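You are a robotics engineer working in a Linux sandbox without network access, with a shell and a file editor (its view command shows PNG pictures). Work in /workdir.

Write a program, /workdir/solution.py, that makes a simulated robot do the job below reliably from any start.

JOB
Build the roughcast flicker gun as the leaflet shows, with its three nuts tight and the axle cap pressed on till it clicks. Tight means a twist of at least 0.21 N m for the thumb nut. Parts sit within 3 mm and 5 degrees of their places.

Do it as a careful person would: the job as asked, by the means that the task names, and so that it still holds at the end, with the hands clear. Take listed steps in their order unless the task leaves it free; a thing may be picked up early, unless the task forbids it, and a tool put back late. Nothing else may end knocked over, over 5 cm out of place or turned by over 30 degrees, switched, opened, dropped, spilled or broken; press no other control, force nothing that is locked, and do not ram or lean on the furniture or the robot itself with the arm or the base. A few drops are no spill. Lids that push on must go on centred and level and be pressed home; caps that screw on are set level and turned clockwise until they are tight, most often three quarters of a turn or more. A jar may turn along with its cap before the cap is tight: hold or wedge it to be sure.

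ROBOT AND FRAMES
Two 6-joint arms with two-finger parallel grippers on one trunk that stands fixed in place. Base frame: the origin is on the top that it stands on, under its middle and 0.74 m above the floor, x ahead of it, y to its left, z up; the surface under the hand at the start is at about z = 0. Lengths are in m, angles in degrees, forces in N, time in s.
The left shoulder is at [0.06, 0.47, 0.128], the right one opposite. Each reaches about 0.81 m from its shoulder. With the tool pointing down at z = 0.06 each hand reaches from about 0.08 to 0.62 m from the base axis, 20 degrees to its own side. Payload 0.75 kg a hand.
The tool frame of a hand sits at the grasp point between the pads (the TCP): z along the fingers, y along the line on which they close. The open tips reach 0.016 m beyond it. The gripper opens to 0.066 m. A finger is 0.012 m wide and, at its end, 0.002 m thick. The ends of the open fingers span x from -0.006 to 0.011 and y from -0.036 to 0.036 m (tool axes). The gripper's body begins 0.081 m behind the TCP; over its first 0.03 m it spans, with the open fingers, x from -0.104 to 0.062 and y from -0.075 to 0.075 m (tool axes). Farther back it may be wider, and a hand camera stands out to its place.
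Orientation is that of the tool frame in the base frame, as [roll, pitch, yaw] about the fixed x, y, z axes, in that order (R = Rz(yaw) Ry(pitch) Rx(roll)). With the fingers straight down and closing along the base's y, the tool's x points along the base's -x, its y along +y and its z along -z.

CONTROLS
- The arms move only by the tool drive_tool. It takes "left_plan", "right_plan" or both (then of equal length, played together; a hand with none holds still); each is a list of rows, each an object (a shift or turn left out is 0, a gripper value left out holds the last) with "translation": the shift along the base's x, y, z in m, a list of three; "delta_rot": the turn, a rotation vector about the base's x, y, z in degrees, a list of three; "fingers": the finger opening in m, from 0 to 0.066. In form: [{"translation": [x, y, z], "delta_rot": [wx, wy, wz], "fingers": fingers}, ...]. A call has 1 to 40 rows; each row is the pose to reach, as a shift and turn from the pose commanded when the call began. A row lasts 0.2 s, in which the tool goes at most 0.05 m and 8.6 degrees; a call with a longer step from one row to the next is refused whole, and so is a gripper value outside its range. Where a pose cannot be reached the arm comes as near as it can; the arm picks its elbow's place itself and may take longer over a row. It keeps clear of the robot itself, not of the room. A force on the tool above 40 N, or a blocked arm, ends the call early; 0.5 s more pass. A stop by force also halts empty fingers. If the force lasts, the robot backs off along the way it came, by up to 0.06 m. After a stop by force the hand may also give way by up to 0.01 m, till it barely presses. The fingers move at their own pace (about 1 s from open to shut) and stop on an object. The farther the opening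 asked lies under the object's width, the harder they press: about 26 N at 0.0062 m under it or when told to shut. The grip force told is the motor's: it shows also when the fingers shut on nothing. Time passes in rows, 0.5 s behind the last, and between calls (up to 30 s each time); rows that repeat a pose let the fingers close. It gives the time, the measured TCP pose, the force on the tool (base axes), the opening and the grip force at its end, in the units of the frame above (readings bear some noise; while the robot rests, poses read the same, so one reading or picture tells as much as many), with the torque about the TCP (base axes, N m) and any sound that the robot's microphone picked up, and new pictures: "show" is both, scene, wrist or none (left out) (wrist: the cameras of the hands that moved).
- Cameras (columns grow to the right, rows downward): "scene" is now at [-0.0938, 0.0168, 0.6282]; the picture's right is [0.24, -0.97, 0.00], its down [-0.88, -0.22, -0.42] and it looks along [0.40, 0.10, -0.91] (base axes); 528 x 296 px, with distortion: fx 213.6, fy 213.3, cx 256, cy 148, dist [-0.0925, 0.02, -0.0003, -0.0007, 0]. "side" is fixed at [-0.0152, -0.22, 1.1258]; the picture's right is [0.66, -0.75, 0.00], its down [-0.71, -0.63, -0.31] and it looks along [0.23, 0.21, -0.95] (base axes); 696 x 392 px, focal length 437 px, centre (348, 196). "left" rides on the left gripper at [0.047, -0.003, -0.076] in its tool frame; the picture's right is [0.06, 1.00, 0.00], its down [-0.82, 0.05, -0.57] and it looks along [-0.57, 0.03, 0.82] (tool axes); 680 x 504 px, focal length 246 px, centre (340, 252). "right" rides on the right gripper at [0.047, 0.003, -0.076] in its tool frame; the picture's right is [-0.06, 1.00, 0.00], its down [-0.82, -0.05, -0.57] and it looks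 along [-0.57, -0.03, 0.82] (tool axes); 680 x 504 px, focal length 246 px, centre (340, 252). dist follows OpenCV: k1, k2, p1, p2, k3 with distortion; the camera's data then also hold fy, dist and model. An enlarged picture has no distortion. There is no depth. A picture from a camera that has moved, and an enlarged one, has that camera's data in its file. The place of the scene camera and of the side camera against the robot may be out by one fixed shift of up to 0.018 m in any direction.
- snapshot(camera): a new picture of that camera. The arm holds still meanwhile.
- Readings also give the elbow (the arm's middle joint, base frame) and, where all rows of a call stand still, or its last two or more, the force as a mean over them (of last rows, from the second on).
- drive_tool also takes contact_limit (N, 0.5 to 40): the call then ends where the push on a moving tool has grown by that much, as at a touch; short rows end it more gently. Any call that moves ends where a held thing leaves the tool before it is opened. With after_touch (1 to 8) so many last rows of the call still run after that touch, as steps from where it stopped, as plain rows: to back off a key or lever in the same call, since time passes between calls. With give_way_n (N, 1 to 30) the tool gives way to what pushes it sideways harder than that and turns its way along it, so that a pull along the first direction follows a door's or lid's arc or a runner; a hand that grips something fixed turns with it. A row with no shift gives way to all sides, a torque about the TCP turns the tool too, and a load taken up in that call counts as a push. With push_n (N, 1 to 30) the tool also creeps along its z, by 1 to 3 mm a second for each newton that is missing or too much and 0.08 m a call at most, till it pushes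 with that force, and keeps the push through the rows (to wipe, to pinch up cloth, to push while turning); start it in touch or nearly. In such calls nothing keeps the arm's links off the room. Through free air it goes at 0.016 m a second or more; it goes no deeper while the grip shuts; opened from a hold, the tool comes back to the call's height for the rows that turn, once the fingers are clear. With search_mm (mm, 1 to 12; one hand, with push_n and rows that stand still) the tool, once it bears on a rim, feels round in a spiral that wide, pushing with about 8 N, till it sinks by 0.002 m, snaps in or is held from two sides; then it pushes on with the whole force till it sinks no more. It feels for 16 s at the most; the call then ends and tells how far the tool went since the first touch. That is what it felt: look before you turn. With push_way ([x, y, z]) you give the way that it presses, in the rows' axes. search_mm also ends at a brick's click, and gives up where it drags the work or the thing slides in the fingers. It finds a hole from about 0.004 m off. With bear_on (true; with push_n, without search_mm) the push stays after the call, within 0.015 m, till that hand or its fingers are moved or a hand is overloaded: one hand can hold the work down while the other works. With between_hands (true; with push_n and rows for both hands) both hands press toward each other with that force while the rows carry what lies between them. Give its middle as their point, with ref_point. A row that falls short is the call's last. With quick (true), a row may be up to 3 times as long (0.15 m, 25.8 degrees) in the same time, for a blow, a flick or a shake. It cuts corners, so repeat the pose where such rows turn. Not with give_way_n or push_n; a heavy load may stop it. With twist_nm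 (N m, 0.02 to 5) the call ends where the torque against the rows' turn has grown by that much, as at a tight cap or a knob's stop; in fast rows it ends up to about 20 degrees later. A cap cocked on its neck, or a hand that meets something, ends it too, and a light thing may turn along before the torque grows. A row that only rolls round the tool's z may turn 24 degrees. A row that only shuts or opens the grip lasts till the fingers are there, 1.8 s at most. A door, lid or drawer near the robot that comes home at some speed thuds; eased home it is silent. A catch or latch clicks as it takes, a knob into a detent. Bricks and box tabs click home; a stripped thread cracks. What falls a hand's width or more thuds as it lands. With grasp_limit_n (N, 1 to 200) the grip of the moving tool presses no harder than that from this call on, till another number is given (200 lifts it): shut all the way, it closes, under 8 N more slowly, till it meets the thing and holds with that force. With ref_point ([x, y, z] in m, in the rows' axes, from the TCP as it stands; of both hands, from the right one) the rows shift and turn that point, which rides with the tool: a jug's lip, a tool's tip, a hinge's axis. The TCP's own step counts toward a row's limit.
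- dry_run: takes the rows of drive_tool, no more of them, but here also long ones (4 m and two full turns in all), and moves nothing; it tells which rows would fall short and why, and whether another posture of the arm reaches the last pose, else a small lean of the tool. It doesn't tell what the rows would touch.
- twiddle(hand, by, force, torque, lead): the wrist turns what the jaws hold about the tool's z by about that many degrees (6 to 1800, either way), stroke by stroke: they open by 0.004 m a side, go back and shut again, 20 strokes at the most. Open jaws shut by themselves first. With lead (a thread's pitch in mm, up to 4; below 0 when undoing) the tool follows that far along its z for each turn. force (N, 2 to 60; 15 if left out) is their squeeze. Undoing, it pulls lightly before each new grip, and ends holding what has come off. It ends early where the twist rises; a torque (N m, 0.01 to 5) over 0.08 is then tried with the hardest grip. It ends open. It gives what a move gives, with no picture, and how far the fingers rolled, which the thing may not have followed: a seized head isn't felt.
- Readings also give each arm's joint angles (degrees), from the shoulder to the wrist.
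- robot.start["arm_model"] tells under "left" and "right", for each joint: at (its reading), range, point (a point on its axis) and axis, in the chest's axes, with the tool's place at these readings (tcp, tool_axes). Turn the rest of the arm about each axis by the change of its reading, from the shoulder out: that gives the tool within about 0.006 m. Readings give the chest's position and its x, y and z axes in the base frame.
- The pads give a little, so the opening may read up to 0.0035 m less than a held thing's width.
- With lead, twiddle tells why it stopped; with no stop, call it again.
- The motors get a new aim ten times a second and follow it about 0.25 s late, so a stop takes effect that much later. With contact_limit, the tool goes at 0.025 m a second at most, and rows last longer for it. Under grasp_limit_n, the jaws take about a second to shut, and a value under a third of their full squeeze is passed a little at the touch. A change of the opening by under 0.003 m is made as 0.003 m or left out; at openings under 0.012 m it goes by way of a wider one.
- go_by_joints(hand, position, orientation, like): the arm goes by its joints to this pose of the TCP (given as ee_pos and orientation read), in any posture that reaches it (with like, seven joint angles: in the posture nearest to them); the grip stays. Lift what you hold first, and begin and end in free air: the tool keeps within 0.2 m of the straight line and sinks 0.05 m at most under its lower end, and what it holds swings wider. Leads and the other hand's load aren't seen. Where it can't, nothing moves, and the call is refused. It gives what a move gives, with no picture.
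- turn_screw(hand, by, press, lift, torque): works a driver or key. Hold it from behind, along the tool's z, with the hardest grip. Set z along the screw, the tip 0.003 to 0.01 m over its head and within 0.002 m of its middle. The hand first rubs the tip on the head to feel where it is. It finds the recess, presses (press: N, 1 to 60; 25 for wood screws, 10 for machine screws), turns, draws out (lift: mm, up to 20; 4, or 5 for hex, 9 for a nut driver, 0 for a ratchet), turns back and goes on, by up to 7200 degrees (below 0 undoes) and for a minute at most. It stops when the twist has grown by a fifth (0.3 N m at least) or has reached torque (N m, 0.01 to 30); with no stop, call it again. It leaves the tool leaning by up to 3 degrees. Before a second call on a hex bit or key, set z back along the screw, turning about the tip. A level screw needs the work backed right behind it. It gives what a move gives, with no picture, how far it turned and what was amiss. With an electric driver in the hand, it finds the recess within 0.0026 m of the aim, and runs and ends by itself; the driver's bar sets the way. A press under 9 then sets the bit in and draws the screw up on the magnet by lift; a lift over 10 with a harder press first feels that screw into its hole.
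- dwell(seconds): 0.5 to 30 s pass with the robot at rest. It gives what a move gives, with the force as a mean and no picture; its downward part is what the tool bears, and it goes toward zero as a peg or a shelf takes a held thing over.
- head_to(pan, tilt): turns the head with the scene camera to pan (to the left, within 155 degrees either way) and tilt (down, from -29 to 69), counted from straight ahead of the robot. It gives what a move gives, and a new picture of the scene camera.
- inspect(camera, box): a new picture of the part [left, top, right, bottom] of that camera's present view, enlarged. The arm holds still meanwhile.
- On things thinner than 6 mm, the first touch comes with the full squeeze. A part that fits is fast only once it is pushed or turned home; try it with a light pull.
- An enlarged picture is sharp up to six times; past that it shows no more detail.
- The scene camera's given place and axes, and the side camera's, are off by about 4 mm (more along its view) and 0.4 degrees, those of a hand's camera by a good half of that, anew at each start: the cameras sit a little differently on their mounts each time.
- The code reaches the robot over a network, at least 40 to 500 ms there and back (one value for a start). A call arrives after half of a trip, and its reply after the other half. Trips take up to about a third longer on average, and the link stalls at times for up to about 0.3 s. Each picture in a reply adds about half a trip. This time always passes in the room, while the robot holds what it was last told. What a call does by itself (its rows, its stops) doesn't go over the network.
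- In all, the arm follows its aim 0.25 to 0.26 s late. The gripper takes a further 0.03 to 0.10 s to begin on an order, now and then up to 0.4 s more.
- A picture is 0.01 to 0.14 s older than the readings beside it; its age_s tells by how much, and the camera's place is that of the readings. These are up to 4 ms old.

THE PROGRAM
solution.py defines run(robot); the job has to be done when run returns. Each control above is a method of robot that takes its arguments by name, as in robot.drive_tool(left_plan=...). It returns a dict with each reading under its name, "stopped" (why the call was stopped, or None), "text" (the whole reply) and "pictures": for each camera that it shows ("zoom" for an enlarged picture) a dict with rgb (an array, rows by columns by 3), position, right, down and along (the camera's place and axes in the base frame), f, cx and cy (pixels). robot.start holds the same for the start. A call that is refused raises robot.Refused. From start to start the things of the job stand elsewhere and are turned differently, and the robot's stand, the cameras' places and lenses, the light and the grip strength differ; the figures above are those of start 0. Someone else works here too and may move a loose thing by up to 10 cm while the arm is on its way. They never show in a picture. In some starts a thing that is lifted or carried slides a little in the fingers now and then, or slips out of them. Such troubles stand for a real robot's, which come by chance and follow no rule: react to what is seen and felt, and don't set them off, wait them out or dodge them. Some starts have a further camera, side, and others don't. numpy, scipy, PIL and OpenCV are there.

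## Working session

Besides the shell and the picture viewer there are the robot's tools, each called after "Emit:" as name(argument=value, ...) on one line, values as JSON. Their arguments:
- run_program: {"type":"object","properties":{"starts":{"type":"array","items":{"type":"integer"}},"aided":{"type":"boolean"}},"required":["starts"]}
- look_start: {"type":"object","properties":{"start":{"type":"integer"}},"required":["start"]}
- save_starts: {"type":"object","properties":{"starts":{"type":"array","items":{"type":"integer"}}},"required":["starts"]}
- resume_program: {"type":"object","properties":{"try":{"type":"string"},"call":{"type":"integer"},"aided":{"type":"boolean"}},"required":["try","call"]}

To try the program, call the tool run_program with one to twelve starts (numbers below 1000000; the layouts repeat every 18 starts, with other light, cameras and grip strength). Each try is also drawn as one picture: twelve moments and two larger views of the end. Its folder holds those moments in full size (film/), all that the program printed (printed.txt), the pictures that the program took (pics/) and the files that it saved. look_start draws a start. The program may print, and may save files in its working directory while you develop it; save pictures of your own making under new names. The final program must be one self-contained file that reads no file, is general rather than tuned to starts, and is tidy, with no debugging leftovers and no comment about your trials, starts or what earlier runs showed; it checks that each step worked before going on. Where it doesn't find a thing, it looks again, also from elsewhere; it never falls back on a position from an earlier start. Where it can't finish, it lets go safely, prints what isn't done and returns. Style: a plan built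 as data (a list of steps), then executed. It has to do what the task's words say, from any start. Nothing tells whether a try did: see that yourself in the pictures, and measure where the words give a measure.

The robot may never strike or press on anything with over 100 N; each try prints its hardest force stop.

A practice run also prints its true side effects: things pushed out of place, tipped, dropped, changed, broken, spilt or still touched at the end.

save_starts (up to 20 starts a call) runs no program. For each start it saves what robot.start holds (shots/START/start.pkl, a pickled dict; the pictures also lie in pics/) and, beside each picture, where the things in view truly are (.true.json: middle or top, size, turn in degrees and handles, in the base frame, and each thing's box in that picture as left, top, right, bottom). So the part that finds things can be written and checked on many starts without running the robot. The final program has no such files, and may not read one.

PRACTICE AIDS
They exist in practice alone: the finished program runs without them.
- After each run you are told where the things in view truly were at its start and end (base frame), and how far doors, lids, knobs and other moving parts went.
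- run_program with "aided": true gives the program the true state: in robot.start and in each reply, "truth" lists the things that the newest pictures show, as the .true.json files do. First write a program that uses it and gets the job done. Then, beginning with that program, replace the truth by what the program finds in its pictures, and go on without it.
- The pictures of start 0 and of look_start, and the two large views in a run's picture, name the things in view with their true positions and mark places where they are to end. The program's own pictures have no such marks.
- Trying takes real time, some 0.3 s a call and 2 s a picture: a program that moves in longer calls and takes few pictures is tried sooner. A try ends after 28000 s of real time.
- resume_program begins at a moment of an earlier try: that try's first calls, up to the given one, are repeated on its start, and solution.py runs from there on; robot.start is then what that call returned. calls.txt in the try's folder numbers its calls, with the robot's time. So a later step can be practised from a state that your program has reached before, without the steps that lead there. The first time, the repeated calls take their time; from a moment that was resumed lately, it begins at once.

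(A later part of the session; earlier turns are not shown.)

View /tmp/m.png

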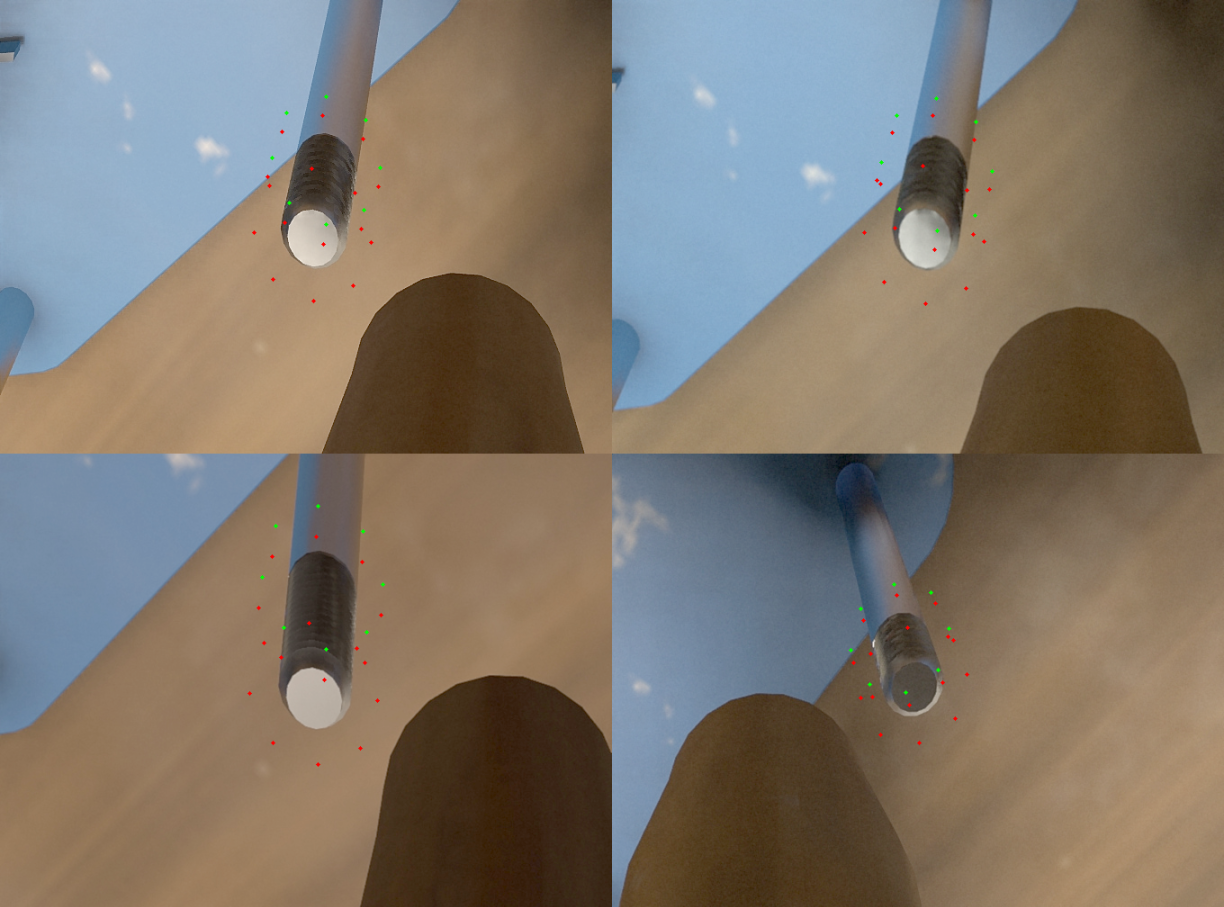

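```bash
cd /workdir; wc -l src/*.py dev/*.py; cat src/a_geometry.py src/b_parts.py
```

```text
   197 src/a_geometry.py
    61 src/b_parts.py
   278 src/c_vision.py
   255 src/d_arm.py
   113 src/e_rig.py
   131 src/f_survey.py
    71 src/g_space.py
   187 src/h_grips.py
   206 src/i_worker.py
   324 src/j_job.py
    80 dev/base0.py
     7 dev/build.py
    94 dev/dims.py
    24 dev/dry.py
     1 dev/full.py
     8 dev/lg.py
    70 dev/logger.py
    50 dev/look.py
    17 dev/meas.py
    15 dev/mont.py
    47 dev/ortho.py
    31 dev/reg5.py
    10 dev/sets.py
     8 dev/show.py
     8 dev/steps.py
     9 dev/tr.py
    11 dev/truth.py
  2313 total
"""Builds the roughcast flicker gun. Lengths are in mm and angles in degrees; poses are 4x4 matrices."""
import contextlib
import functools
import itertools
from collections import namedtuple

import cv2
import numpy as np
from numpy.linalg import inv, norm
from scipy.optimize import least_squares
from scipy.spatial import ConvexHull, cKDTree
from scipy.spatial.transform import Rotation

cv2.setNumThreads(1)


class Trouble(Exception):
    """A step did not come out as it should."""


class Lost(Trouble):
    """A part is no longer in the hand."""


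# ---------------------------------------------------------------- geometry

def shift(x=0.0, y=0.0, z=0.0):
    T = np.eye(4)
    T[:3, 3] = x, y, z
    return T


def turn(axis, angle):
    i, j = {'x': (1, 2), 'y': (2, 0), 'z': (0, 1)}[axis]
    T = np.eye(4)
    T[i, i] = T[j, j] = np.cos(np.radians(angle))
    T[j, i] = np.sin(np.radians(angle))
    T[i, j] = -T[j, i]
    return T


def twist(v):
    """The pose for a shift v[:3] and a rotation vector v[3:]."""
    T = shift(*v[:3])
    T[:3, :3] = cv2.Rodrigues(np.radians(np.array(v[3:], float)))[0]
    return T


def untwist(T):
    return np.r_[T[:3, 3], Rotation.from_matrix(T[:3, :3]).as_rotvec(degrees=True)]


def apply(T, points):
    return np.asarray(points, float) @ T[:3, :3].T + T[:3, 3]


def upright(x, y, z=0.0, yaw=0.0):
    return shift(x, y, z) @ turn('z', yaw)


def yaw_of(T):
    return np.degrees(np.arctan2(T[1, 0] - T[0, 1], T[0, 0] + T[1, 1]))


def tilt_of(T):
    return np.degrees(np.arccos(np.clip(T[2, 2], -1, 1)))


def wrap(angle, period=360):
    return (angle + period / 2) % period - period / 2


def unit(v):
    return v / np.maximum(norm(v, axis=-1, keepdims=True), 1e-9)


def polar(radius, angle):
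    a = np.radians(angle)
    return np.stack([radius * np.cos(a), radius * np.sin(a)], -1)


def level(points, z):
    points = np.asarray(points, float)
    return np.c_[points, np.full(len(points), z)]


def circle(radius, z, at=(0, 0), n=32):
    return level(polar(radius, np.arange(n) * 360 / n) + at, z)


def square(width, z):
    ring = circle(1, 0)[:, :2]
    return level(ring / abs(ring).max(1, keepdims=True) * width / 2, z)


def lathe(profile, at=(0, 0), n=32):
    return [circle(r, z, at, n) for r, z in profile]


def tube(outer, inner, z0, z1, at=(0, 0), n=32):
    return lathe([(inner, z0), (outer, z0), (outer, z1), (inner, z1)], at, n)


def slab(outline, z0, z1):
    middle = np.tile(np.mean(outline, 0), (len(outline), 1))
    return [level(middle, z0), level(outline, z0), level(outline, z1), level(middle, z1)]


def box(x0, x1, y0, y1, z0, z1):
    return slab([(x0, y0), (x1, y0), (x1, y1), (x0, y1)], z0, z1)


def strip(path, thickness, z0, z1):
    """An upright wall along a path."""
    path = np.asarray(path, float)
    side = unit(np.gradient(path, axis=0))[:, ::-1] * (thickness / 2, -thickness / 2)
    middle, outline = np.r_[path, path[::-1]], np.r_[path + side, (path - side)[::-1]]
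    return [level(middle, z0), level(outline, z0), level(outline, z1), level(middle, z1)]


class Shape:
    """A body made of lofts (closed rows of rings). Only the first `drawn` lofts give edges to look for."""

    def __init__(self, lofts, drawn=None, gap=3.0):
        quads, ends, sides = [], [], []
        for k, rings in enumerate(lofts):
            a = np.array(rings, float)
            b, d = np.roll(a, -1, 1), np.roll(a, -1, 0)
            q = np.stack([a, b, np.roll(b, -1, 0), d], 2)
            n = unit(np.cross(q[:, :, 2] - q[:, :, 0], q[:, :, 3] - q[:, :, 1]))
            quads.append(q.reshape(-1, 4, 3))
            if drawn is None or k < drawn:
                for axis, other in ((0, b), (1, d)):
                    ends.append(np.stack([a, other], 2).reshape(-1, 2, 3))
                    sides.append(np.stack([n, np.roll(n, 1, axis)], 2).reshape(-1, 2, 3))
        count = sum(map(len, quads[:drawn]))
        quads, ends, sides = map(np.concatenate, (quads, ends, sides))
        area = np.cross(quads[:, 2] - quads[:, 0], quads[:, 3] - quads[:, 1])
        real = norm(area, axis=1) > 1e-6
        self.quads, self.normals = quads[real], unit(area[real])
        bend = (sides[:, 0] * sides[:, 1]).sum(1)
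        real = (norm(ends[:, 1] - ends[:, 0], axis=1) > 1e-3) & (norm(sides, axis=2).min(1) > 0.5) & (bend < 0.99999)
        self.ends, self.sides, self.sharp = ends[real], sides[real], bend[real] < 0.8
        corners = self.quads.reshape(-1, 3)
        self.low, self.high = corners.min(0), corners.max(0)
        self.middle = (self.low + self.high) / 2
        self.radius = norm(corners - self.middle, axis=1).max()
        self.hull = corners[ConvexHull(corners).vertices]
        size = norm(area, axis=1) * (np.arange(len(area)) < count)
        faces = quads[np.searchsorted(np.cumsum(size), (np.arange(40) + 0.5) / 40 * size.sum())]
        self.dots = (faces * np.random.default_rng(0).dirichlet((3, 3, 3, 3), 40)[..., None]).sum(1)
        self.gap, self._skin = gap, None

    @property
    def skin(self):
        """Points spread over the surface."""
        if self._skin is None:
            points, gap = [], self.gap
            for a, b, c, d in self.quads:
                u = np.linspace(0, 1, 2 + int(max(norm(b - a), norm(c - d)) / gap * 1.5))[:, None, None]
                v = np.linspace(0, 1, 2 + int(max(norm(d - a), norm(c - b)) / gap * 1.5))[None, :, None]
                points.append(((a + (b - a) * u) * (1 - v) + (d + (c - d) * u) * v).reshape(-1, 3))
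            points = np.concatenate(points)
            self._skin = points[np.unique(np.round(points / gap), axis=0, return_index=True)[1]]
        return self._skin

    def hides(self, eye, points, slack=0.6):
        """Which points lie behind the body, seen from the eye (both in the body's frame)."""
        rays = points - eye
        reach = norm(rays, axis=1)
        rays = rays / reach[:, None]
        along = rays @ (self.middle - eye)
        near = (norm(self.middle - eye) ** 2 - along ** 2 < self.radius ** 2) & (along - self.radius < reach)
        hidden = np.zeros(len(points), bool)
        if near.any():
            q = self.quads - eye
            depth = (q[:, 0] * self.normals).sum(1)
            front = depth < 0
            q, d = q[front], rays[near].astype(np.float32)
            hit = (d * (reach[near, None] - slack).astype(np.float32)) @ (self.normals[front] / depth[front, None]).T.astype(np.float32) > 1
            for k in range(4):
                hit &= d @ unit(np.cross(q[:, k], q[:, (k + 1) % 4])).T.astype(np.float32) <= 0
            hidden[near] = hit.any(1)
        return hidden

    def contour(self, eye, spacing):
        """Points and directions along the edges and outlines that face the eye (in the body's frame)."""
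        facing = ((eye - self.ends[:, :1]) * self.sides).sum(2) > 0
        ends = self.ends[(facing.any(1) & self.sharp) | (facing[:, 0] != facing[:, 1])]
        span = ends[:, 1] - ends[:, 0]
        seen = norm(np.cross(span, unit(ends.mean(1) - eye)), axis=1) + 1e-9
        total = np.cumsum(seen)
        s = np.arange(spacing / 2, total[-1], spacing)
        k = np.searchsorted(total, s)
        points = ends[k, 1] - span[k] * ((total[k] - s) / seen[k])[:, None]
        keep = ~self.hides(eye, points)
        return points[keep], unit(span[k][keep])
# ---------------------------------------------------------------- the kit and the hand

ROD_A, ROD_B, ROD_C, PIN_D = (-85.2, 75.0), (19.0, 71.1), (80.1, -73.6), (59.0, 12.1)
BASE_TOP, PIN_TOP, ROD_TOP, SHAFT_TOP, AXLE_TOP = 4.0, 115.2, 137.2, 160.0, 169.0
PITCH = 1.25
OUTLINE = np.concatenate([polar(r, np.arange(a, b + 1, 15)) + at for at, r, a, b in (
    (ROD_A, 19.9, 90, 195), ((0, 0), 76, 210, 255), (ROD_C, 13.8, 270, 360),
    ((81.8, 30), 12.1, 0, 60), (ROD_B, 13.8, 60, 90))])
HOOD_WALL = np.r_[polar(66.1, np.linspace(75, 270, 27)), [(40, -66.1), (80, -66.1)]]


def rod(at, radius, top, tip, taper, foot=BASE_TOP):
    return lathe([(0, foot), (radius, foot), (radius, top - taper), (tip, top), (0, top)], at, 16)


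def keyed_hub(radius, height):
    return [square(14.8, 0), circle(radius, 0), circle(radius, height), square(14.8, height)]


def taper(*sections):
    """A loft through rectangles (x0, x1, y0, y1, z), z rising."""
    rings = [level([(x0, y0), (x1, y0), (x1, y1), (x0, y1)], z) for x0, x1, y0, y1, z in sections]
    return [np.tile(rings[0].mean(0), (4, 1))] + rings + [np.tile(rings[-1].mean(0), (4, 1))]


RODS = [rod((0, 0), 4, AXLE_TOP, 2.55, 2.2), rod(PIN_D, 3, PIN_TOP, 1.58, 4.6)] + [
    rod(at, 4, ROD_TOP, 3.05, 1.8) for at in (ROD_A, ROD_B, ROD_C)]
SHAPES = {
    'frame': Shape([slab(OUTLINE, 0, BASE_TOP)] + RODS),
    'shaft': Shape([[circle(4.6, 0), circle(13, 0), circle(13, 3), square(13.6, 3), square(13.6, 155.8),
                     circle(4.6, 155.8)]]),
    'wheel': Shape([keyed_hub(16, 18), tube(51, 16, 0, 8, n=24)], drawn=1),
    'spacer': Shape([tube(15, 10.3, 0, 12, n=24)]),
    'handle': Shape([lathe([(4.55, 0), (12, 0), (14.7, 28), (15.6, 56.3), (14.7, 84.6), (12, 112.6), (4.55, 112.6)],
                           n=24)]),
    'bar': Shape([tube(6.8, 3.4, 0, 111, n=24)]),
    'hood': Shape([strip(HOOD_WALL, 1.8, 0, 113)] + [tube(7.5, 4.7, 0, 113, at, 16) for at in (ROD_B, ROD_C)]),
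    'plate': Shape([slab(OUTLINE, 0, 4), tube(18, 10.7, 4, 26, n=24)] + [
        lathe([(4.8, 0), (5.3, 0), (5.3, 4.01), (4.8, 4.02)], at, 16) for at in (ROD_A, ROD_B, ROD_C)]),
    'nut': Shape([tube(14, 4.45, 4, 14, n=12), tube(8, 4.45, 0, 4, n=12)], drawn=1),
    'rod': Shape([rod((0, 0), 4, ROD_TOP, 3.05, 1.8, 121)]),
    'axle': Shape([rod((0, 0), 4, AXLE_TOP, 2.55, 2.2, SHAFT_TOP)]),
    'crank': Shape([keyed_hub(15.05, 16), box(13, 73, -7.85, 7.85, 0, 7.4),
                    lathe([(0, 7.4), (6, 7.4), (6, 13.8), (10.9, 18.8), (10.9, 46), (9.4, 50), (0, 50)], (65.6, 0), 20)]),
    'cap': Shape([lathe([(0, 0), (10, 0), (10, 13), (6, 15), (0, 16)], n=24)]),
    'rack': Shape([box(-27.5, 27.5, -100, 100, 0, 14)] + [lathe([(0, 14), (3, 14), (3, 44), (0, 44)], (0, y), 8)
                                                       for y in (-65, 0, 65)], drawn=1),
    'leaflet': Shape([taper((0, 8, -212, 212, 0), (149, 157, -212, 212, 257))], gap=8),
    'post': Shape([lathe([(0, 0), (52, 0), (52, 62), (34, 70), (34, 110), (0, 120)], n=16),
                   taper((-24, 24, -24, 24, 110), (-150, -100, -24, 24, 500))], gap=8),
}

FINGER = (-28, 33, 7, 28, -55), (-22.5, 19.5, 5.9, 23, -40), (-1.6, 8.1, 0, 2, 16)
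FINGER_FOOT = -24, 24, -4, 30, -81, -55
FINGERS = (Shape([taper(*FINGER), box(*FINGER_FOOT)], drawn=1),
           Shape([taper(*[(x0, x1, -y1, -y0, z) for x0, x1, y0, y1, z in FINGER]),
                  box(*FINGER_FOOT[:2], -FINGER_FOOT[3], -FINGER_FOOT[2], *FINGER_FOOT[4:])], drawn=1))
PALM = Shape([box(-27, 27, -78, 78, -112, -79), box(24, 65, -15, 15, -98, -68), box(-35, 35, -39, 39, -215, -112),
              taper((-78, -24, -33, 33, -143), (-115, -24, -33, 33, -110), (-107, -82, -33, 33, -80))], gap=7)
THROAT = Shape([box(-18, 18, -18, 18, -72, -70)], gap=4)
STAND = Shape([lathe([(0, 0), (112, 0), (112, 22), (75, 70), (75, 190), (0, 190)], n=12)])
```

```bash
cd /workdir; cat src/c_vision.py src/d_arm.py
```

```text
# ---------------------------------------------------------------- vision

TABLE = (-60, 840), (-680, 840)


class Fit(namedtuple('Fit', 'pose score firm seen spread')):
    @property
    def merit(self):
        return self.score + self.firm

    @property
    def sure(self):
        return self.merit > 1.02

    @property
    def likely(self):
        return self.merit > 0.85


def best_of(*fits):
    return max(fits, key=lambda found: found.merit)


def sample(image, uv, mode=cv2.INTER_LINEAR):
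    flat = uv.reshape(-1, uv.shape[-2], 2).astype(np.float32)
    return cv2.remap(image, flat, None, mode).reshape(uv.shape[:-1] + image.shape[2:])


def meet(pose, rays, z=0.0):
    rays = rays @ pose[:3, :3].T
    return pose[:3, 3] + rays * ((z - pose[2, 3]) / np.minimum(rays[:, 2:], -1e-3))


class View:
    """A pinhole picture and the pose of its camera (x right, y down, z along)."""

    def __init__(self, rgb, pose, f, cx, cy):
        self.rgb, self.pose, self.f, self.cx, self.cy = rgb, pose, f, cx, cy
        self.size = np.array(rgb.shape[1::-1])
        self.cache = {}

    def moved(self, T):
        view = View(self.rgb, T @ self.pose, self.f, self.cx, self.cy)
        view.cache = self.cache
        return view

    def project(self, points):
        c = (points - self.pose[:3, 3]) @ self.pose[:3, :3]
        return c[..., :2] / np.maximum(c[..., 2:], 1e-3) * self.f + (self.cx - 0.5, self.cy - 0.5)

    def rays(self, uv):
        """Directions through pixels, in the camera's frame."""
        return np.c_[(uv - (self.cx - 0.5, self.cy - 0.5)) / self.f, np.ones(len(uv))]

    def ground(self, uv, z=0.0):
        """Where the rays through pixels meet a level plane."""
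        return meet(self.pose, self.rays(uv), z)

    def shows(self, points, border=3):
        uv = self.project(points)
        return ((uv > border) & (uv < self.size - 1 - border)).all(-1)

    def clear(self, points, covers, border=3):
        """Which points are in the picture, with none of the covers (shapes with their poses) before them."""
        keep = self.shows(points, border)
        keep[keep] = self.rgb[tuple(self.project(points[keep]).astype(int).T[::-1])].any(1)
        for shape, pose in covers:
            keep[keep] = ~shape.hides(apply(inv(pose), self.pose[:3, 3]), apply(inv(pose), points[keep]))
        return keep

    def grain(self, point):
        """Millimetres a pixel at a point."""
        return max(apply(inv(self.pose), point)[2], 30) / self.f

    def gradients(self, step=1):
        """Doubled-angle colour gradients and the energy to set them against, at 1/step of the size."""
        if ('gradients', step) not in self.cache:
            image = self.rgb.astype(np.float32)
            if step > 1:
                image = cv2.resize(image, None, fx=1 / step, fy=1 / step, interpolation=cv2.INTER_AREA)
            image = cv2.GaussianBlur(image, (0, 0), 0.8)
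            gx, gy = cv2.Scharr(image, -1, 1, 0, scale=1 / 32), cv2.Scharr(image, -1, 0, 1, scale=1 / 32)
            add = np.ones((1, 3), np.float32)
            xx, yy, xy = (cv2.transform(a, add) for a in (gx * gx, gy * gy, gx * gy))
            energy, light = xx + yy, cv2.transform(image, add / 3)
            noise = np.median(energy[::4, ::4][light[::4, ::4] > 0])
            floor = 2 * noise + (0.03 * light) ** 2 + 0.5
            self.cache['gradients', step] = cv2.merge([xx - yy, 2 * xy, floor, energy])
        return self.cache['gradients', step]

    def directions(self, step):
        """Edge directions regardless of contrast, spread over about `step` pixels."""
        if ('directions', step) not in self.cache:
            base = max(step // 2, 1)
            g = self.gradients(base)
            field = g[..., :2] / (g[..., 2] + cv2.GaussianBlur(g[..., 3], (0, 0), 1.5))[..., None]
            self.cache['directions', step] = cv2.GaussianBlur(field, (0, 0), 0.6 * step / base), base
        return self.cache['directions', step]

    def contour(self, shape, T, covers, gap):
        """The edge points of a shape that this view shows, about `gap` pixels apart, in the shape's frame."""
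        eye = self.pose[:3, 3]
        points, ways = shape.contour(apply(inv(T), eye), gap * self.grain(apply(T, shape.middle)))
        keep = self.clear(apply(T, points), covers)
        return points[keep], ways[keep]

    def normals(self, T, points, ways):
        uv = self.project(apply(T, points))
        return uv, unit(self.project(apply(T, points + 0.05 * ways)) - uv)[:, ::-1] * (1, -1)

    def peaks(self, uv, normals, span):
        """Offsets and weights of the edges that cross each point's normal."""
        offsets = np.arange(-span - 1, span + 2)
        g = sample(self.gradients(), uv[:, None] + offsets[:, None] * normals[:, None], cv2.INTER_CUBIC)
        along = np.sqrt(np.maximum((g[..., :2] * doubled(normals)[:, None]).sum(2), 0))
        a, b, c = along[:, :-2], along[:, 1:-1], along[:, 2:]
        peak = (b > a) & (b >= c)
        place = offsets[1:-1] + np.where(peak, 0.5 * (a - c) / np.minimum(a - 2 * b + c, -1e-6), 0)
        against = abs(g[:, 1:-1, 3]) + abs(g[:, 1:-1, 2]) + 0.05 * along.max(1, keepdims=True) ** 2 + 1e-6
        return place, peak * np.minimum(b * b / against, 1) ** 2


def table_points(gap):
    x, y = np.meshgrid(*[np.arange(high - gap / 2, low, -gap) for low, high in TABLE], indexing='ij')
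    return np.stack([x, y, 0 * x], -1)


def from_above(views):
    """Joins views from one place into one that looks straight down from there, with 1 mm a pixel on the table."""
    eye, ground = views[0].pose[:3, 3], table_points(1)
    total, weight = np.zeros(ground.shape, np.float32), np.zeros(ground.shape[:2], np.float32)
    for view in views:
        uv = view.project(ground)
        share = np.clip(np.minimum(uv, view.size - 1 - uv).min(-1) - 1, 0, 12).astype(np.float32)
        total += sample(view.rgb, uv, cv2.INTER_CUBIC) * share[..., None]
        weight += share
    return View((total / np.maximum(weight, 1e-3)[..., None]).astype(np.uint8), shift(*eye) @ turn('z', -90) @ turn('x', 180),
                eye[2], TABLE[1][1] - eye[1], TABLE[0][1] - eye[0])


def doubled(normals):
    return np.c_[normals[:, 0] ** 2 - normals[:, 1] ** 2, 2 * normals[:, 0] * normals[:, 1]]


def fit(shape, guess, sigma, views, covers=(), pivot=None, count=260):
    """Fits a shape's pose to the edges in the views.

    sigma is the doubt in the guess: shifts along and turns about the shape's axes, at the pivot.
    The score is the share of the expected edges that were found, `firm` that share among the edges of the
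    worst direction, and `seen` the share in sight.
    """
    sigma = np.asarray(sigma, float)
    at = shift(*(shape.middle if pivot is None else pivot))
    start, back = guess @ at, inv(at)

    def pose(x):
        return start @ twist(x * sigma) @ back

    def edges(x, count):
        found, share, T = [], 0, pose(x)
        for view in views:
            grain = view.grain(apply(T, shape.middle))
            whole = len(shape.contour(apply(inv(T), view.pose[:3, 3]), shape.radius / 8)[0]) * shape.radius / 8 / grain
            gap = max(min(whole, 4000) / count, 1.5)
            points, ways = view.contour(shape, T, covers, gap)
            if len(points) >= 8:
                found.append((view, points, ways))
                share = max(share, len(points) * gap / whole)
        return found, share

    def linear(x, found):
        for view, points, ways in found:
            uv, normals = view.normals(pose(x), points, ways)
            slopes = np.stack([view.project(apply(pose(x + d), points)) - uv for d in np.eye(6) * 0.01], 2) / 0.01
            yield view, uv, normals, slopes, (slopes * normals[:, :, None]).sum(1)

    def search(x, reach):
        """The best cells of a grid over the region x + reach * [-1, 1]^6, and the region of one cell."""
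        rows = list(linear(x, found))
        across = np.concatenate([r[4] for r in rows]) @ reach
        _, size, axes = np.linalg.svd(across / np.sqrt(len(across)), full_matrices=False)
        step = 1
        while np.prod(2 * np.round(size / step) + 1) > 2500:
            step *= 2
        counts = np.round(size / step)
        cell = reach @ axes.T / np.maximum(size / step, 1)
        grid = np.stack(np.meshgrid(*[np.arange(-n, n + 1) for n in counts]), -1).reshape(-1, 6) @ cell.T
        score = 0
        for view, uv, normals, slopes, _ in rows:
            field, base = view.directions(min(step, 16))
            moved = (uv + 0.5 + (grid @ slopes.reshape(-1, 6).T).reshape(len(grid), -1, 2)) / base - 0.5
            score = score + sample(field, moved).reshape(len(grid), -1) @ doubled(normals).ravel()
        score = score / len(across) - 0.002 / np.sqrt(step) * ((x + grid) ** 2).sum(1)
        return x + grid[score.argmax()], 1.5 * cell, step

    def refine(x, spans):
        for span in spans:
            rows = list(linear(x, found))
            place, weight = map(np.concatenate, zip(*[r[0].peaks(r[1], r[2], span) for r in rows]))
            across, index, d = np.concatenate([r[4] for r in rows]), np.arange(len(place)), np.zeros(6)
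            trust = min(1, 60 / len(place))
            for width in np.geomspace(span / 2, max(span / 5, 0.7), 5):
                miss = place - (across @ d)[:, None]
                w = weight * np.exp(-0.5 * (miss / width) ** 2)
                k = w.argmax(1)
                w, miss = w[index, k], miss[index, k]
                info = across.T * (w * trust / width ** 2) @ across + np.eye(6)
                d += np.linalg.solve(info, across.T @ (w * trust / width ** 2 * miss) - x - d)
            x = x + d
        miss = place - (across @ d)[:, None]
        met = (np.sqrt(weight) * np.exp(-0.5 * (miss / 1.2) ** 2)).max(1)
        facing = (np.concatenate([r[2] for r in rows]) @ polar(1, np.arange(0, 180, 5)).T) ** 4
        return x, met.mean(), (met @ facing / (facing.sum(0) + 1e-6)).min(), info

    x, reach = np.zeros(6), 2.5 * np.eye(6)
    for _ in range(6):
        found, share = edges(x, count // 2)
        if not found:
            return Fit(guess, 0.0, 0.0, 0.0, sigma)
        x, reach, step = search(x, reach)
        if step <= 2:
            break
    found, share = edges(x, count)
    if not found:
        return Fit(guess, 0.0, 0.0, 0.0, sigma)
    x, score, firm, info = refine(x, (7, 4, 3))
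    return Fit(pose(x), score, firm, share, np.sqrt(np.diag(inv(info))) * sigma)


def wood_grain(rgb, valid):
    """The fine texture of a picture, and where it has the colour that most of it has."""
    light = np.log(rgb.astype(np.float32).mean(2) + 8)
    soft = np.log(cv2.GaussianBlur(rgb.astype(np.float32), (0, 0), 1.5) + 4)
    hue = soft[..., ::2] - soft[..., 1:2]
    valid = valid & (light > np.log(30))
    wood = valid & (norm(hue - np.median(hue[valid], 0), axis=2) < 0.2) if valid.any() else valid
    return cv2.GaussianBlur(light, (0, 0), 0.9) - cv2.GaussianBlur(light, (0, 0), 3), wood.astype(np.float32)


def match_table(view, overview, half=18):
    """Pairs of rays, of a hand's view and of the overview, that meet on the table top."""
    if 'grain' not in overview.cache:
        overview.cache['grain'] = wood_grain(overview.rgb, overview.rgb.any(2))
    texture, bare = overview.cache['grain']
    centre = overview.project(view.ground(np.array([[view.cx, 0.75 * view.cy]]))[0])
    low, high = np.maximum(centre - 260, 0).astype(int), np.minimum(centre + 260, overview.size).astype(int)
    if (high - low).min() < 100:
        return None
    pixels = np.stack(np.meshgrid(*map(np.arange, low, high)), -1)
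    ground = overview.ground(pixels.reshape(-1, 2)).reshape(pixels.shape[:2] + (3,))
    steep = unit(view.pose[:3, 3] - ground)[..., 2] > 0.6
    for reach, stride, slack in ((55, 20, 5), (9, 20, 1.5), (3, 14, 0.8)):
        uv = view.project(ground)
        mine, wood = wood_grain(sample(view.rgb, uv, cv2.INTER_CUBIC), view.shows(ground) & steep)
        wood, pairs = cv2.blur(wood, (2 * half + 5,) * 2), []
        for i, j in itertools.product(*[range(half, n - half, stride) for n in mine.shape]):
            corner = np.maximum(pixels[i, j] - half - reach, 0)
            window = texture[corner[1]:pixels[i, j, 1] + half + reach + 1, corner[0]:pixels[i, j, 0] + half + reach + 1]
            if wood[i, j] < 0.95:
                continue
            likeness = cv2.matchTemplate(window, mine[i - half:i + half + 1, j - half:j + half + 1], cv2.TM_CCOEFF_NORMED)
            _, best, _, (u, v) = cv2.minMaxLoc(likeness)
            found = corner + half + (u, v)
            if best > 0.4 and 0 < u < likeness.shape[1] - 1 and 0 < v < likeness.shape[0] - 1 and bare[found[1], found[0]]:
                a, b = np.array([likeness[v, u - 1], likeness[v - 1, u]]), np.array([likeness[v, u + 1], likeness[v + 1, u]])
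                pairs.append((uv[i, j], ground[i, j, :2], found + 0.5 * (a - b) / np.minimum(a - 2 * best + b, -1e-6)))
        if len(pairs) < 12:
            return None
        own, here, there = map(np.array, zip(*pairs))
        target = overview.ground(there)[:, :2]
        good = cv2.findHomography(here, target, cv2.RANSAC, slack)[1].ravel() > 0
        if good.sum() < 12:
            return None
        rays, pose = view.rays(own[good]), view.pose
        x = least_squares(lambda x: np.r_[(meet(pose @ twist(x), rays)[:, :2] - target[good]).ravel(), x / 10],
                          np.zeros(6), loss='soft_l1').x
        view = view.moved(pose @ twist(x) @ inv(pose))
    return rays, overview.rays(there[good])
# ---------------------------------------------------------------- the arms

UPPER_ARM, FOREARM, HAND, ELBOW_SET = 305.9, 300.0, 199.7, 11.22
SHOULDER = {'left': np.array([60, 470, 128.0]), 'right': np.array([60, -470, 128.0])}
MOUNT = {'left': twist((47, -2.9, -75.75, -28.08, -26.46, 83.64)),
         'right': twist((47, 2.9, -75.6, -26.88, -28.54, 90.23))}
JOINT_LOW, JOINT_HIGH = np.array([-175, -104, 2, -175, 5, -175]), np.array([175, 70, 178, 175, 126, 175])
FRICTION = np.array([(0.27, 0.22, 0.1, 0.13, 0.15, 0.38), (-0.27, -0.15, -0.5, -0.13, -0.05, -0.33)])
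SAG = np.array([(0, 1.45, 1.0, 0, 0.35, 0), (0, 0.48, 0.75, 0, 0.1, 0)])
LEANING = np.array([turn('y', -tilt) for tilt in np.arange(0, 45, 0.5)])
OPEN = 66.0


def links(side, q):
    """The elbow, the wrist and the tool's pose for the joint angles of an ideal arm."""
    base = shift(*SHOULDER[side]) @ turn('z', q[0])
    elbow = base @ turn('y', q[1] + ELBOW_SET) @ shift(z=UPPER_ARM)
    wrist = elbow @ turn('y', q[2] - ELBOW_SET) @ shift(z=FOREARM)
    return elbow[:3, 3], wrist[:3, 3], wrist @ turn('z', q[3]) @ turn('y', q[4]) @ turn('z', q[5]) @ shift(z=HAND)


def chain(side, q):
    return links(side, q)[2]


def joints(side, T):
    """The joint angles of an ideal arm for tool poses; NaN where they are out of reach."""
    x, y, z = np.moveaxis(T[..., :3, 3] - HAND * T[..., :3, 2] - SHOULDER[side], -1, 0)
    reach, waist, lean = np.sqrt(x * x + y * y + z * z), np.arctan2(y, x), np.arctan2(np.hypot(x, y), z)
    with np.errstate(invalid='ignore'):
        upper = lean - np.arccos((UPPER_ARM ** 2 + reach ** 2 - FOREARM ** 2) / (2 * UPPER_ARM * reach))
        fore = lean + np.arccos((FOREARM ** 2 + reach ** 2 - UPPER_ARM ** 2) / (2 * FOREARM * reach))
    cw, sw, cf, sf = np.cos(waist), np.sin(waist), np.cos(fore), np.sin(fore)
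    back = np.stack([cw * cf, sw * cf, -sf, -sw, cw, 0 * cw, cw * sf, sw * sf, cf], -1).reshape(x.shape + (3, 3))
    M = back @ T[..., :3, :3]
    q = np.stack([waist, upper, fore - upper, np.arctan2(M[..., 1, 2], M[..., 0, 2]),
                  np.arccos(np.clip(M[..., 2, 2], -1, 1)), np.arctan2(M[..., 2, 1], -M[..., 2, 0])], -1)
    return np.degrees(q) + (0, -ELBOW_SET, ELBOW_SET, 0, 0, 0)


def burden(q):
    """The arm's own weight on each joint, roughly from 0 to 1."""
    upper, fore = np.radians(q[..., 1] + ELBOW_SET), np.radians(q[..., 1] + q[..., 2])
    roll, pitch = np.radians(q[..., 3]), np.radians(q[..., 4])
    hand = np.sin(fore) * np.cos(pitch) + np.cos(fore) * np.sin(pitch) * np.cos(roll)
    none = 0 * hand
    return np.stack([none, np.sin(upper) + 0.55 * np.sin(fore) + 0.1 * hand, np.sin(fore) + 0.2 * hand, none, hand, none], -1)


def span(*postures):
    """Roughly how far the hand goes through these postures."""
    return norm(np.diff(postures, axis=0) * (9.5, 9.5, 7.5, 3.5, 4, 2), axis=1).sum()


def sweep(side, a, b, shares):
    """Postures between two others: the first three joints go evenly, and the tool keeps its lean as it swings."""
    tools = [chain(side, a + (b - a) * s) for s in np.linspace(0, 1, 7)]
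    swing = wrap(np.diff([np.degrees(np.arctan2(T[1, 1], T[0, 1])) for T in tools])).sum()
    rest = untwist(inv(turn('z', swing) @ tools[0]) @ tools[-1])[3:]
    poses = []
    for s in shares:
        T = turn('z', swing * s) @ tools[0] @ twist(np.r_[0, 0, 0, rest * s])
        T[:3, 3] = links(side, a + (b - a) * s)[1] + HAND * T[:3, 2]
        poses.append(T)
    return joints(side, np.array(poses))


def pointing(heading, tilt=0.0):
    """A tool that points down, leant by tilt toward heading. With tilt above 0 its camera is underneath."""
    return turn('z', heading) @ turn('y', 180 - tilt)


def camera_pose(picture):
    T = shift(*np.array(picture['position']) * 1000)
    T[:3, :3] = Rotation.from_matrix(np.c_[picture['right'], picture['down'], picture['along']]).as_matrix()
    return T


class Flaws:
    """How an arm differs from its readings: joint offsets, sag, the camera's seat and the arm's stand."""
    DOUBT = np.array([3.0] * 6 + [0.4, 0.6, 0.2] + [2.0] * 3 + [0.25] * 3 + [4, 4, 1.5, 0.4, 0.4])
    USUAL = np.array([0.0] * 6 + [0.1, -0.5, 0] + [0] * 11)

    def __init__(self, side, values=USUAL):
        self.side, self.values = side, np.array(values)
        self.mount = twist(values[9:15]) @ MOUNT[side]
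        self.stand = shift(*SHOULDER[side]) @ twist([*values[15:], 0]) @ shift(*-SHOULDER[side])

    def bend(self, q):
        return self.values[:6] + burden(q) * (0, *self.values[6:8], 0, self.values[8], 0)

    def tool(self, q):
        return self.stand @ chain(self.side, q + self.bend(q))

    def camera(self, q):
        return self.tool(q) @ self.mount

    def solve(self, T):
        q = joints(self.side, inv(self.stand) @ T)
        return q - self.bend(q - self.bend(q))


class Arm:
    """One arm: true poses from its readings, and moves that allow for the friction in its joints."""

    def __init__(self, rig, side):
        self.rig, self.side, self.flaws = rig, side, Flaws(side)
        self.offset, self.offsets = np.zeros(3), 0
        self.friction, self.rising, self.lost = FRICTION.copy(), np.zeros(6, int), True
        self.read(rig.robot.start)
        self.aim, self.goal = chain(side, self.q), self.q

    def read(self, reply):
        T = shift(*np.array(reply[self.side + '_ee_pos']) * 1000)
        T[:3, :3] = Rotation.from_euler('xyz', reply[self.side + '_orientation'], degrees=True).as_matrix()
        picture = (reply.get('pictures') or {}).get(self.side)
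        if picture:
            self.offsets += 1
            self.offset += (T[:3, 3] - self.told(picture)[:3, 3] - self.offset) / self.offsets
        self.q = joints(self.side, shift(*-self.offset) @ T)
        self.width, self.angles = reply[self.side + '_width'] * 1000, list(reply[self.side + '_joint angles'])
        self.force = np.array(reply[self.side + '_contact_force'])
        self.torque = -T[:3, 2] @ reply[self.side + '_ft_torque']

    def told(self, picture):
        return camera_pose(picture) @ inv(MOUNT[self.side])

    @property
    def tool(self):
        return self.flaws.tool(self.q)

    def jaws(self, tool=None, width=None):
        tool, width = self.tool if tool is None else tool, self.width if width is None else width
        return [(finger, tool @ shift(y=s * width / 2)) for finger, s in zip(FINGERS, (1, -1))]

    def glance(self, q):
        """A blank view as the hand's camera would have it in a posture."""
        lens = self.rig.robot.start['pictures'][self.side]
        return View(np.ones_like(lens['rgb']), self.flaws.camera(q), lens['f'], lens['cx'], lens['cy'])

    def look(self, points=None, box=None):
        """A picture from the hand, enlarged on the points or on a box if there is one."""
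        if points is not None:
            picture = self.rig.enlarge(self.side, self.glance(self.q), points)
        elif box is not None:
            picture = self.rig.call('inspect', camera=self.side, box=box)['pictures']['zoom']
        else:
            picture = self.rig.call('snapshot', camera=self.side)['pictures'][self.side]
        self.q = joints(self.side, self.told(picture))
        return as_view(picture, self.flaws.camera(self.q))

    def overview(self):
        """The table as the hand sees it."""
        size = self.glance(self.q).size
        return from_above([self.look(box=(np.array([x, y, x + 0.53, y + 0.53]) * np.tile(size, 2)).tolist())
                           for x, y in itertools.product((0, 0.47), repeat=2)])

    def lag(self, q):
        """How far each joint ends from its command when it comes falling, and when it comes rising."""
        return self.friction + SAG * burden(q)

    def regain(self):
        """After a stop the commanded pose is not known: this sets it anew. The hand has to be in free air."""
        if self.lost:
            command = self.q - self.lag(self.q).mean(0)
            self.aim, self.goal, self.lost = chain(self.side, command), self.q, False
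            self.rig.call('go_by_joints', hand=self.side, position=(self.aim[:3, 3] / 1000).tolist(),
                          orientation=Rotation.from_matrix(self.aim[:3, :3]).as_euler('xyz', degrees=True).tolist(),
                          like=self.angles)

    def halted(self):
        self.aim, self.goal, self.lost = chain(self.side, self.q - self.lag(self.q).mean(0)), self.q, True

    def send(self, aims, fingers=None, **options):
        """Plays commanded poses, one a row."""
        while aims:
            rows = []
            for aim in aims[:40]:
                spin = Rotation.from_matrix(aim[:3, :3] @ self.aim[:3, :3].T).as_rotvec(degrees=True)
                if norm(spin) > 150:
                    break
                rows.append({'translation': ((aim - self.aim)[:3, 3] / 1000).tolist(), 'delta_rot': spin.tolist()})
            if fingers is not None:
                rows[0]['fingers'] = float(np.clip(fingers, 0, OPEN)) / 1000
            reply = self.rig.call('drive_tool', **{self.side + '_plan': rows}, **options)
            self.aim, aims = aims[len(rows) - 1], aims[len(rows):]
            if reply['stopped']:
                self.halted()
                if 'left the tool' in reply['stopped']:
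                    raise Lost('the %s hand lost what it held' % self.side)
                break
        return reply

    def play(self, path, pace=40.0, free=True, rest=0, **options):
        """Follows joint angles at `pace` mm a row. In free air the end teaches what the joints lag."""
        aims, command, moved = [], joints(self.side, self.aim), np.zeros(6)
        for q in path:
            if np.isnan(q).any():
                raise Trouble('the %s arm cannot reach a pose' % self.side)
            rising = np.where(abs(q - self.goal) > 0.04, q > self.goal, self.rising)
            self.rising, moved = rising, moved * (rising == self.rising) + abs(q - self.goal)
            target = q - self.lag(q)[rising, range(6)]
            bare = untwist(inv(chain(self.side, self.goal)) @ chain(self.side, q))
            count = int(np.ceil(max(norm(bare[:3]) / pace, norm(bare[3:]) / 7.5, abs(q - self.goal).max() / 12, 1e-3)))
            while True:
                steps = [chain(self.side, command + (target - command) * (k + 1) / count) for k in range(count)]
                gaps = np.array([untwist(inv(a) @ b) for a, b in zip([chain(self.side, command)] + steps, steps)])
                if norm(gaps[:, :3], axis=1).max() < 48 and norm(gaps[:, 3:], axis=1).max() < 8.4:
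                    break
                count += 1
            aims, command, self.goal = aims + steps, target, q
        reply = self.send(aims + aims[-1:] * rest, **options)
        if free and reply['stopped']:
            raise Trouble('the %s arm was stopped: %s' % (self.side, reply['stopped']))
        if free and not self.lost:
            self.friction[self.rising, range(6)] += 0.4 * (moved > 0.3) * np.clip(self.q - self.goal, -1, 1)
        return reply

    def line(self, T, start=None, step=15.0):
        """Joint angles along a straight way to a true pose."""
        start = self.flaws.tool(self.goal) if start is None else start
        way, spin = (T - start)[:3, 3], untwist(T @ inv(start))[3:]
        count = int(np.ceil(max(norm(way) / step, norm(spin) / 7, 1e-3)))
        poses = []
        for k in np.arange(1, count + 1) / count:
            poses.append(twist(np.r_[0, 0, 0, spin * k]) @ start)
            poses[-1][:3, 3] = start[:3, 3] + way * k
        return self.flaws.solve(np.array(poses))

    def leant(self, T, pivot=0.0):
        """The pose itself if the elbow stays well bent, or else leant toward the shoulder about a point of its axis."""
        at = shift(*apply(T, (0, 0, pivot)))
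        heading = turn('z', np.degrees(np.arctan2(*(at[:3, 3] - SHOULDER[self.side])[1::-1])))
        poses = at @ heading @ LEANING @ inv(at @ heading) @ T
        return poses[np.argmax(np.r_[self.flaws.solve(poses[:-1])[:, 2] > 32, True])]

    def move(self, T, pace=25.0, **options):
        return self.play(self.line(T, step=max(pace, 5)), pace, **options)

    def roll(self, angle, pace=23.5, **options):
        """Turns the wrist alone; above 0 is clockwise for a tool that points down."""
        count = int(np.ceil(abs(angle) / pace))
        rows = [{'delta_rot': (self.aim[:3, 2] * angle * (k + 1) / count).tolist()} for k in range(count)]
        reply = self.rig.call('drive_tool', **{self.side + '_plan': rows}, **options)
        self.aim, self.goal = self.aim @ turn('z', angle), self.goal + (0, 0, 0, 0, 0, angle)
        if reply['stopped']:
            self.halted()
        return reply

    def grip(self, width, **options):
        return self.send([self.aim], fingers=width, **options)


def as_view(picture, pose):
    return View(np.ascontiguousarray(picture['rgb']), pose, picture['f'], picture['cx'], picture['cy'])
```

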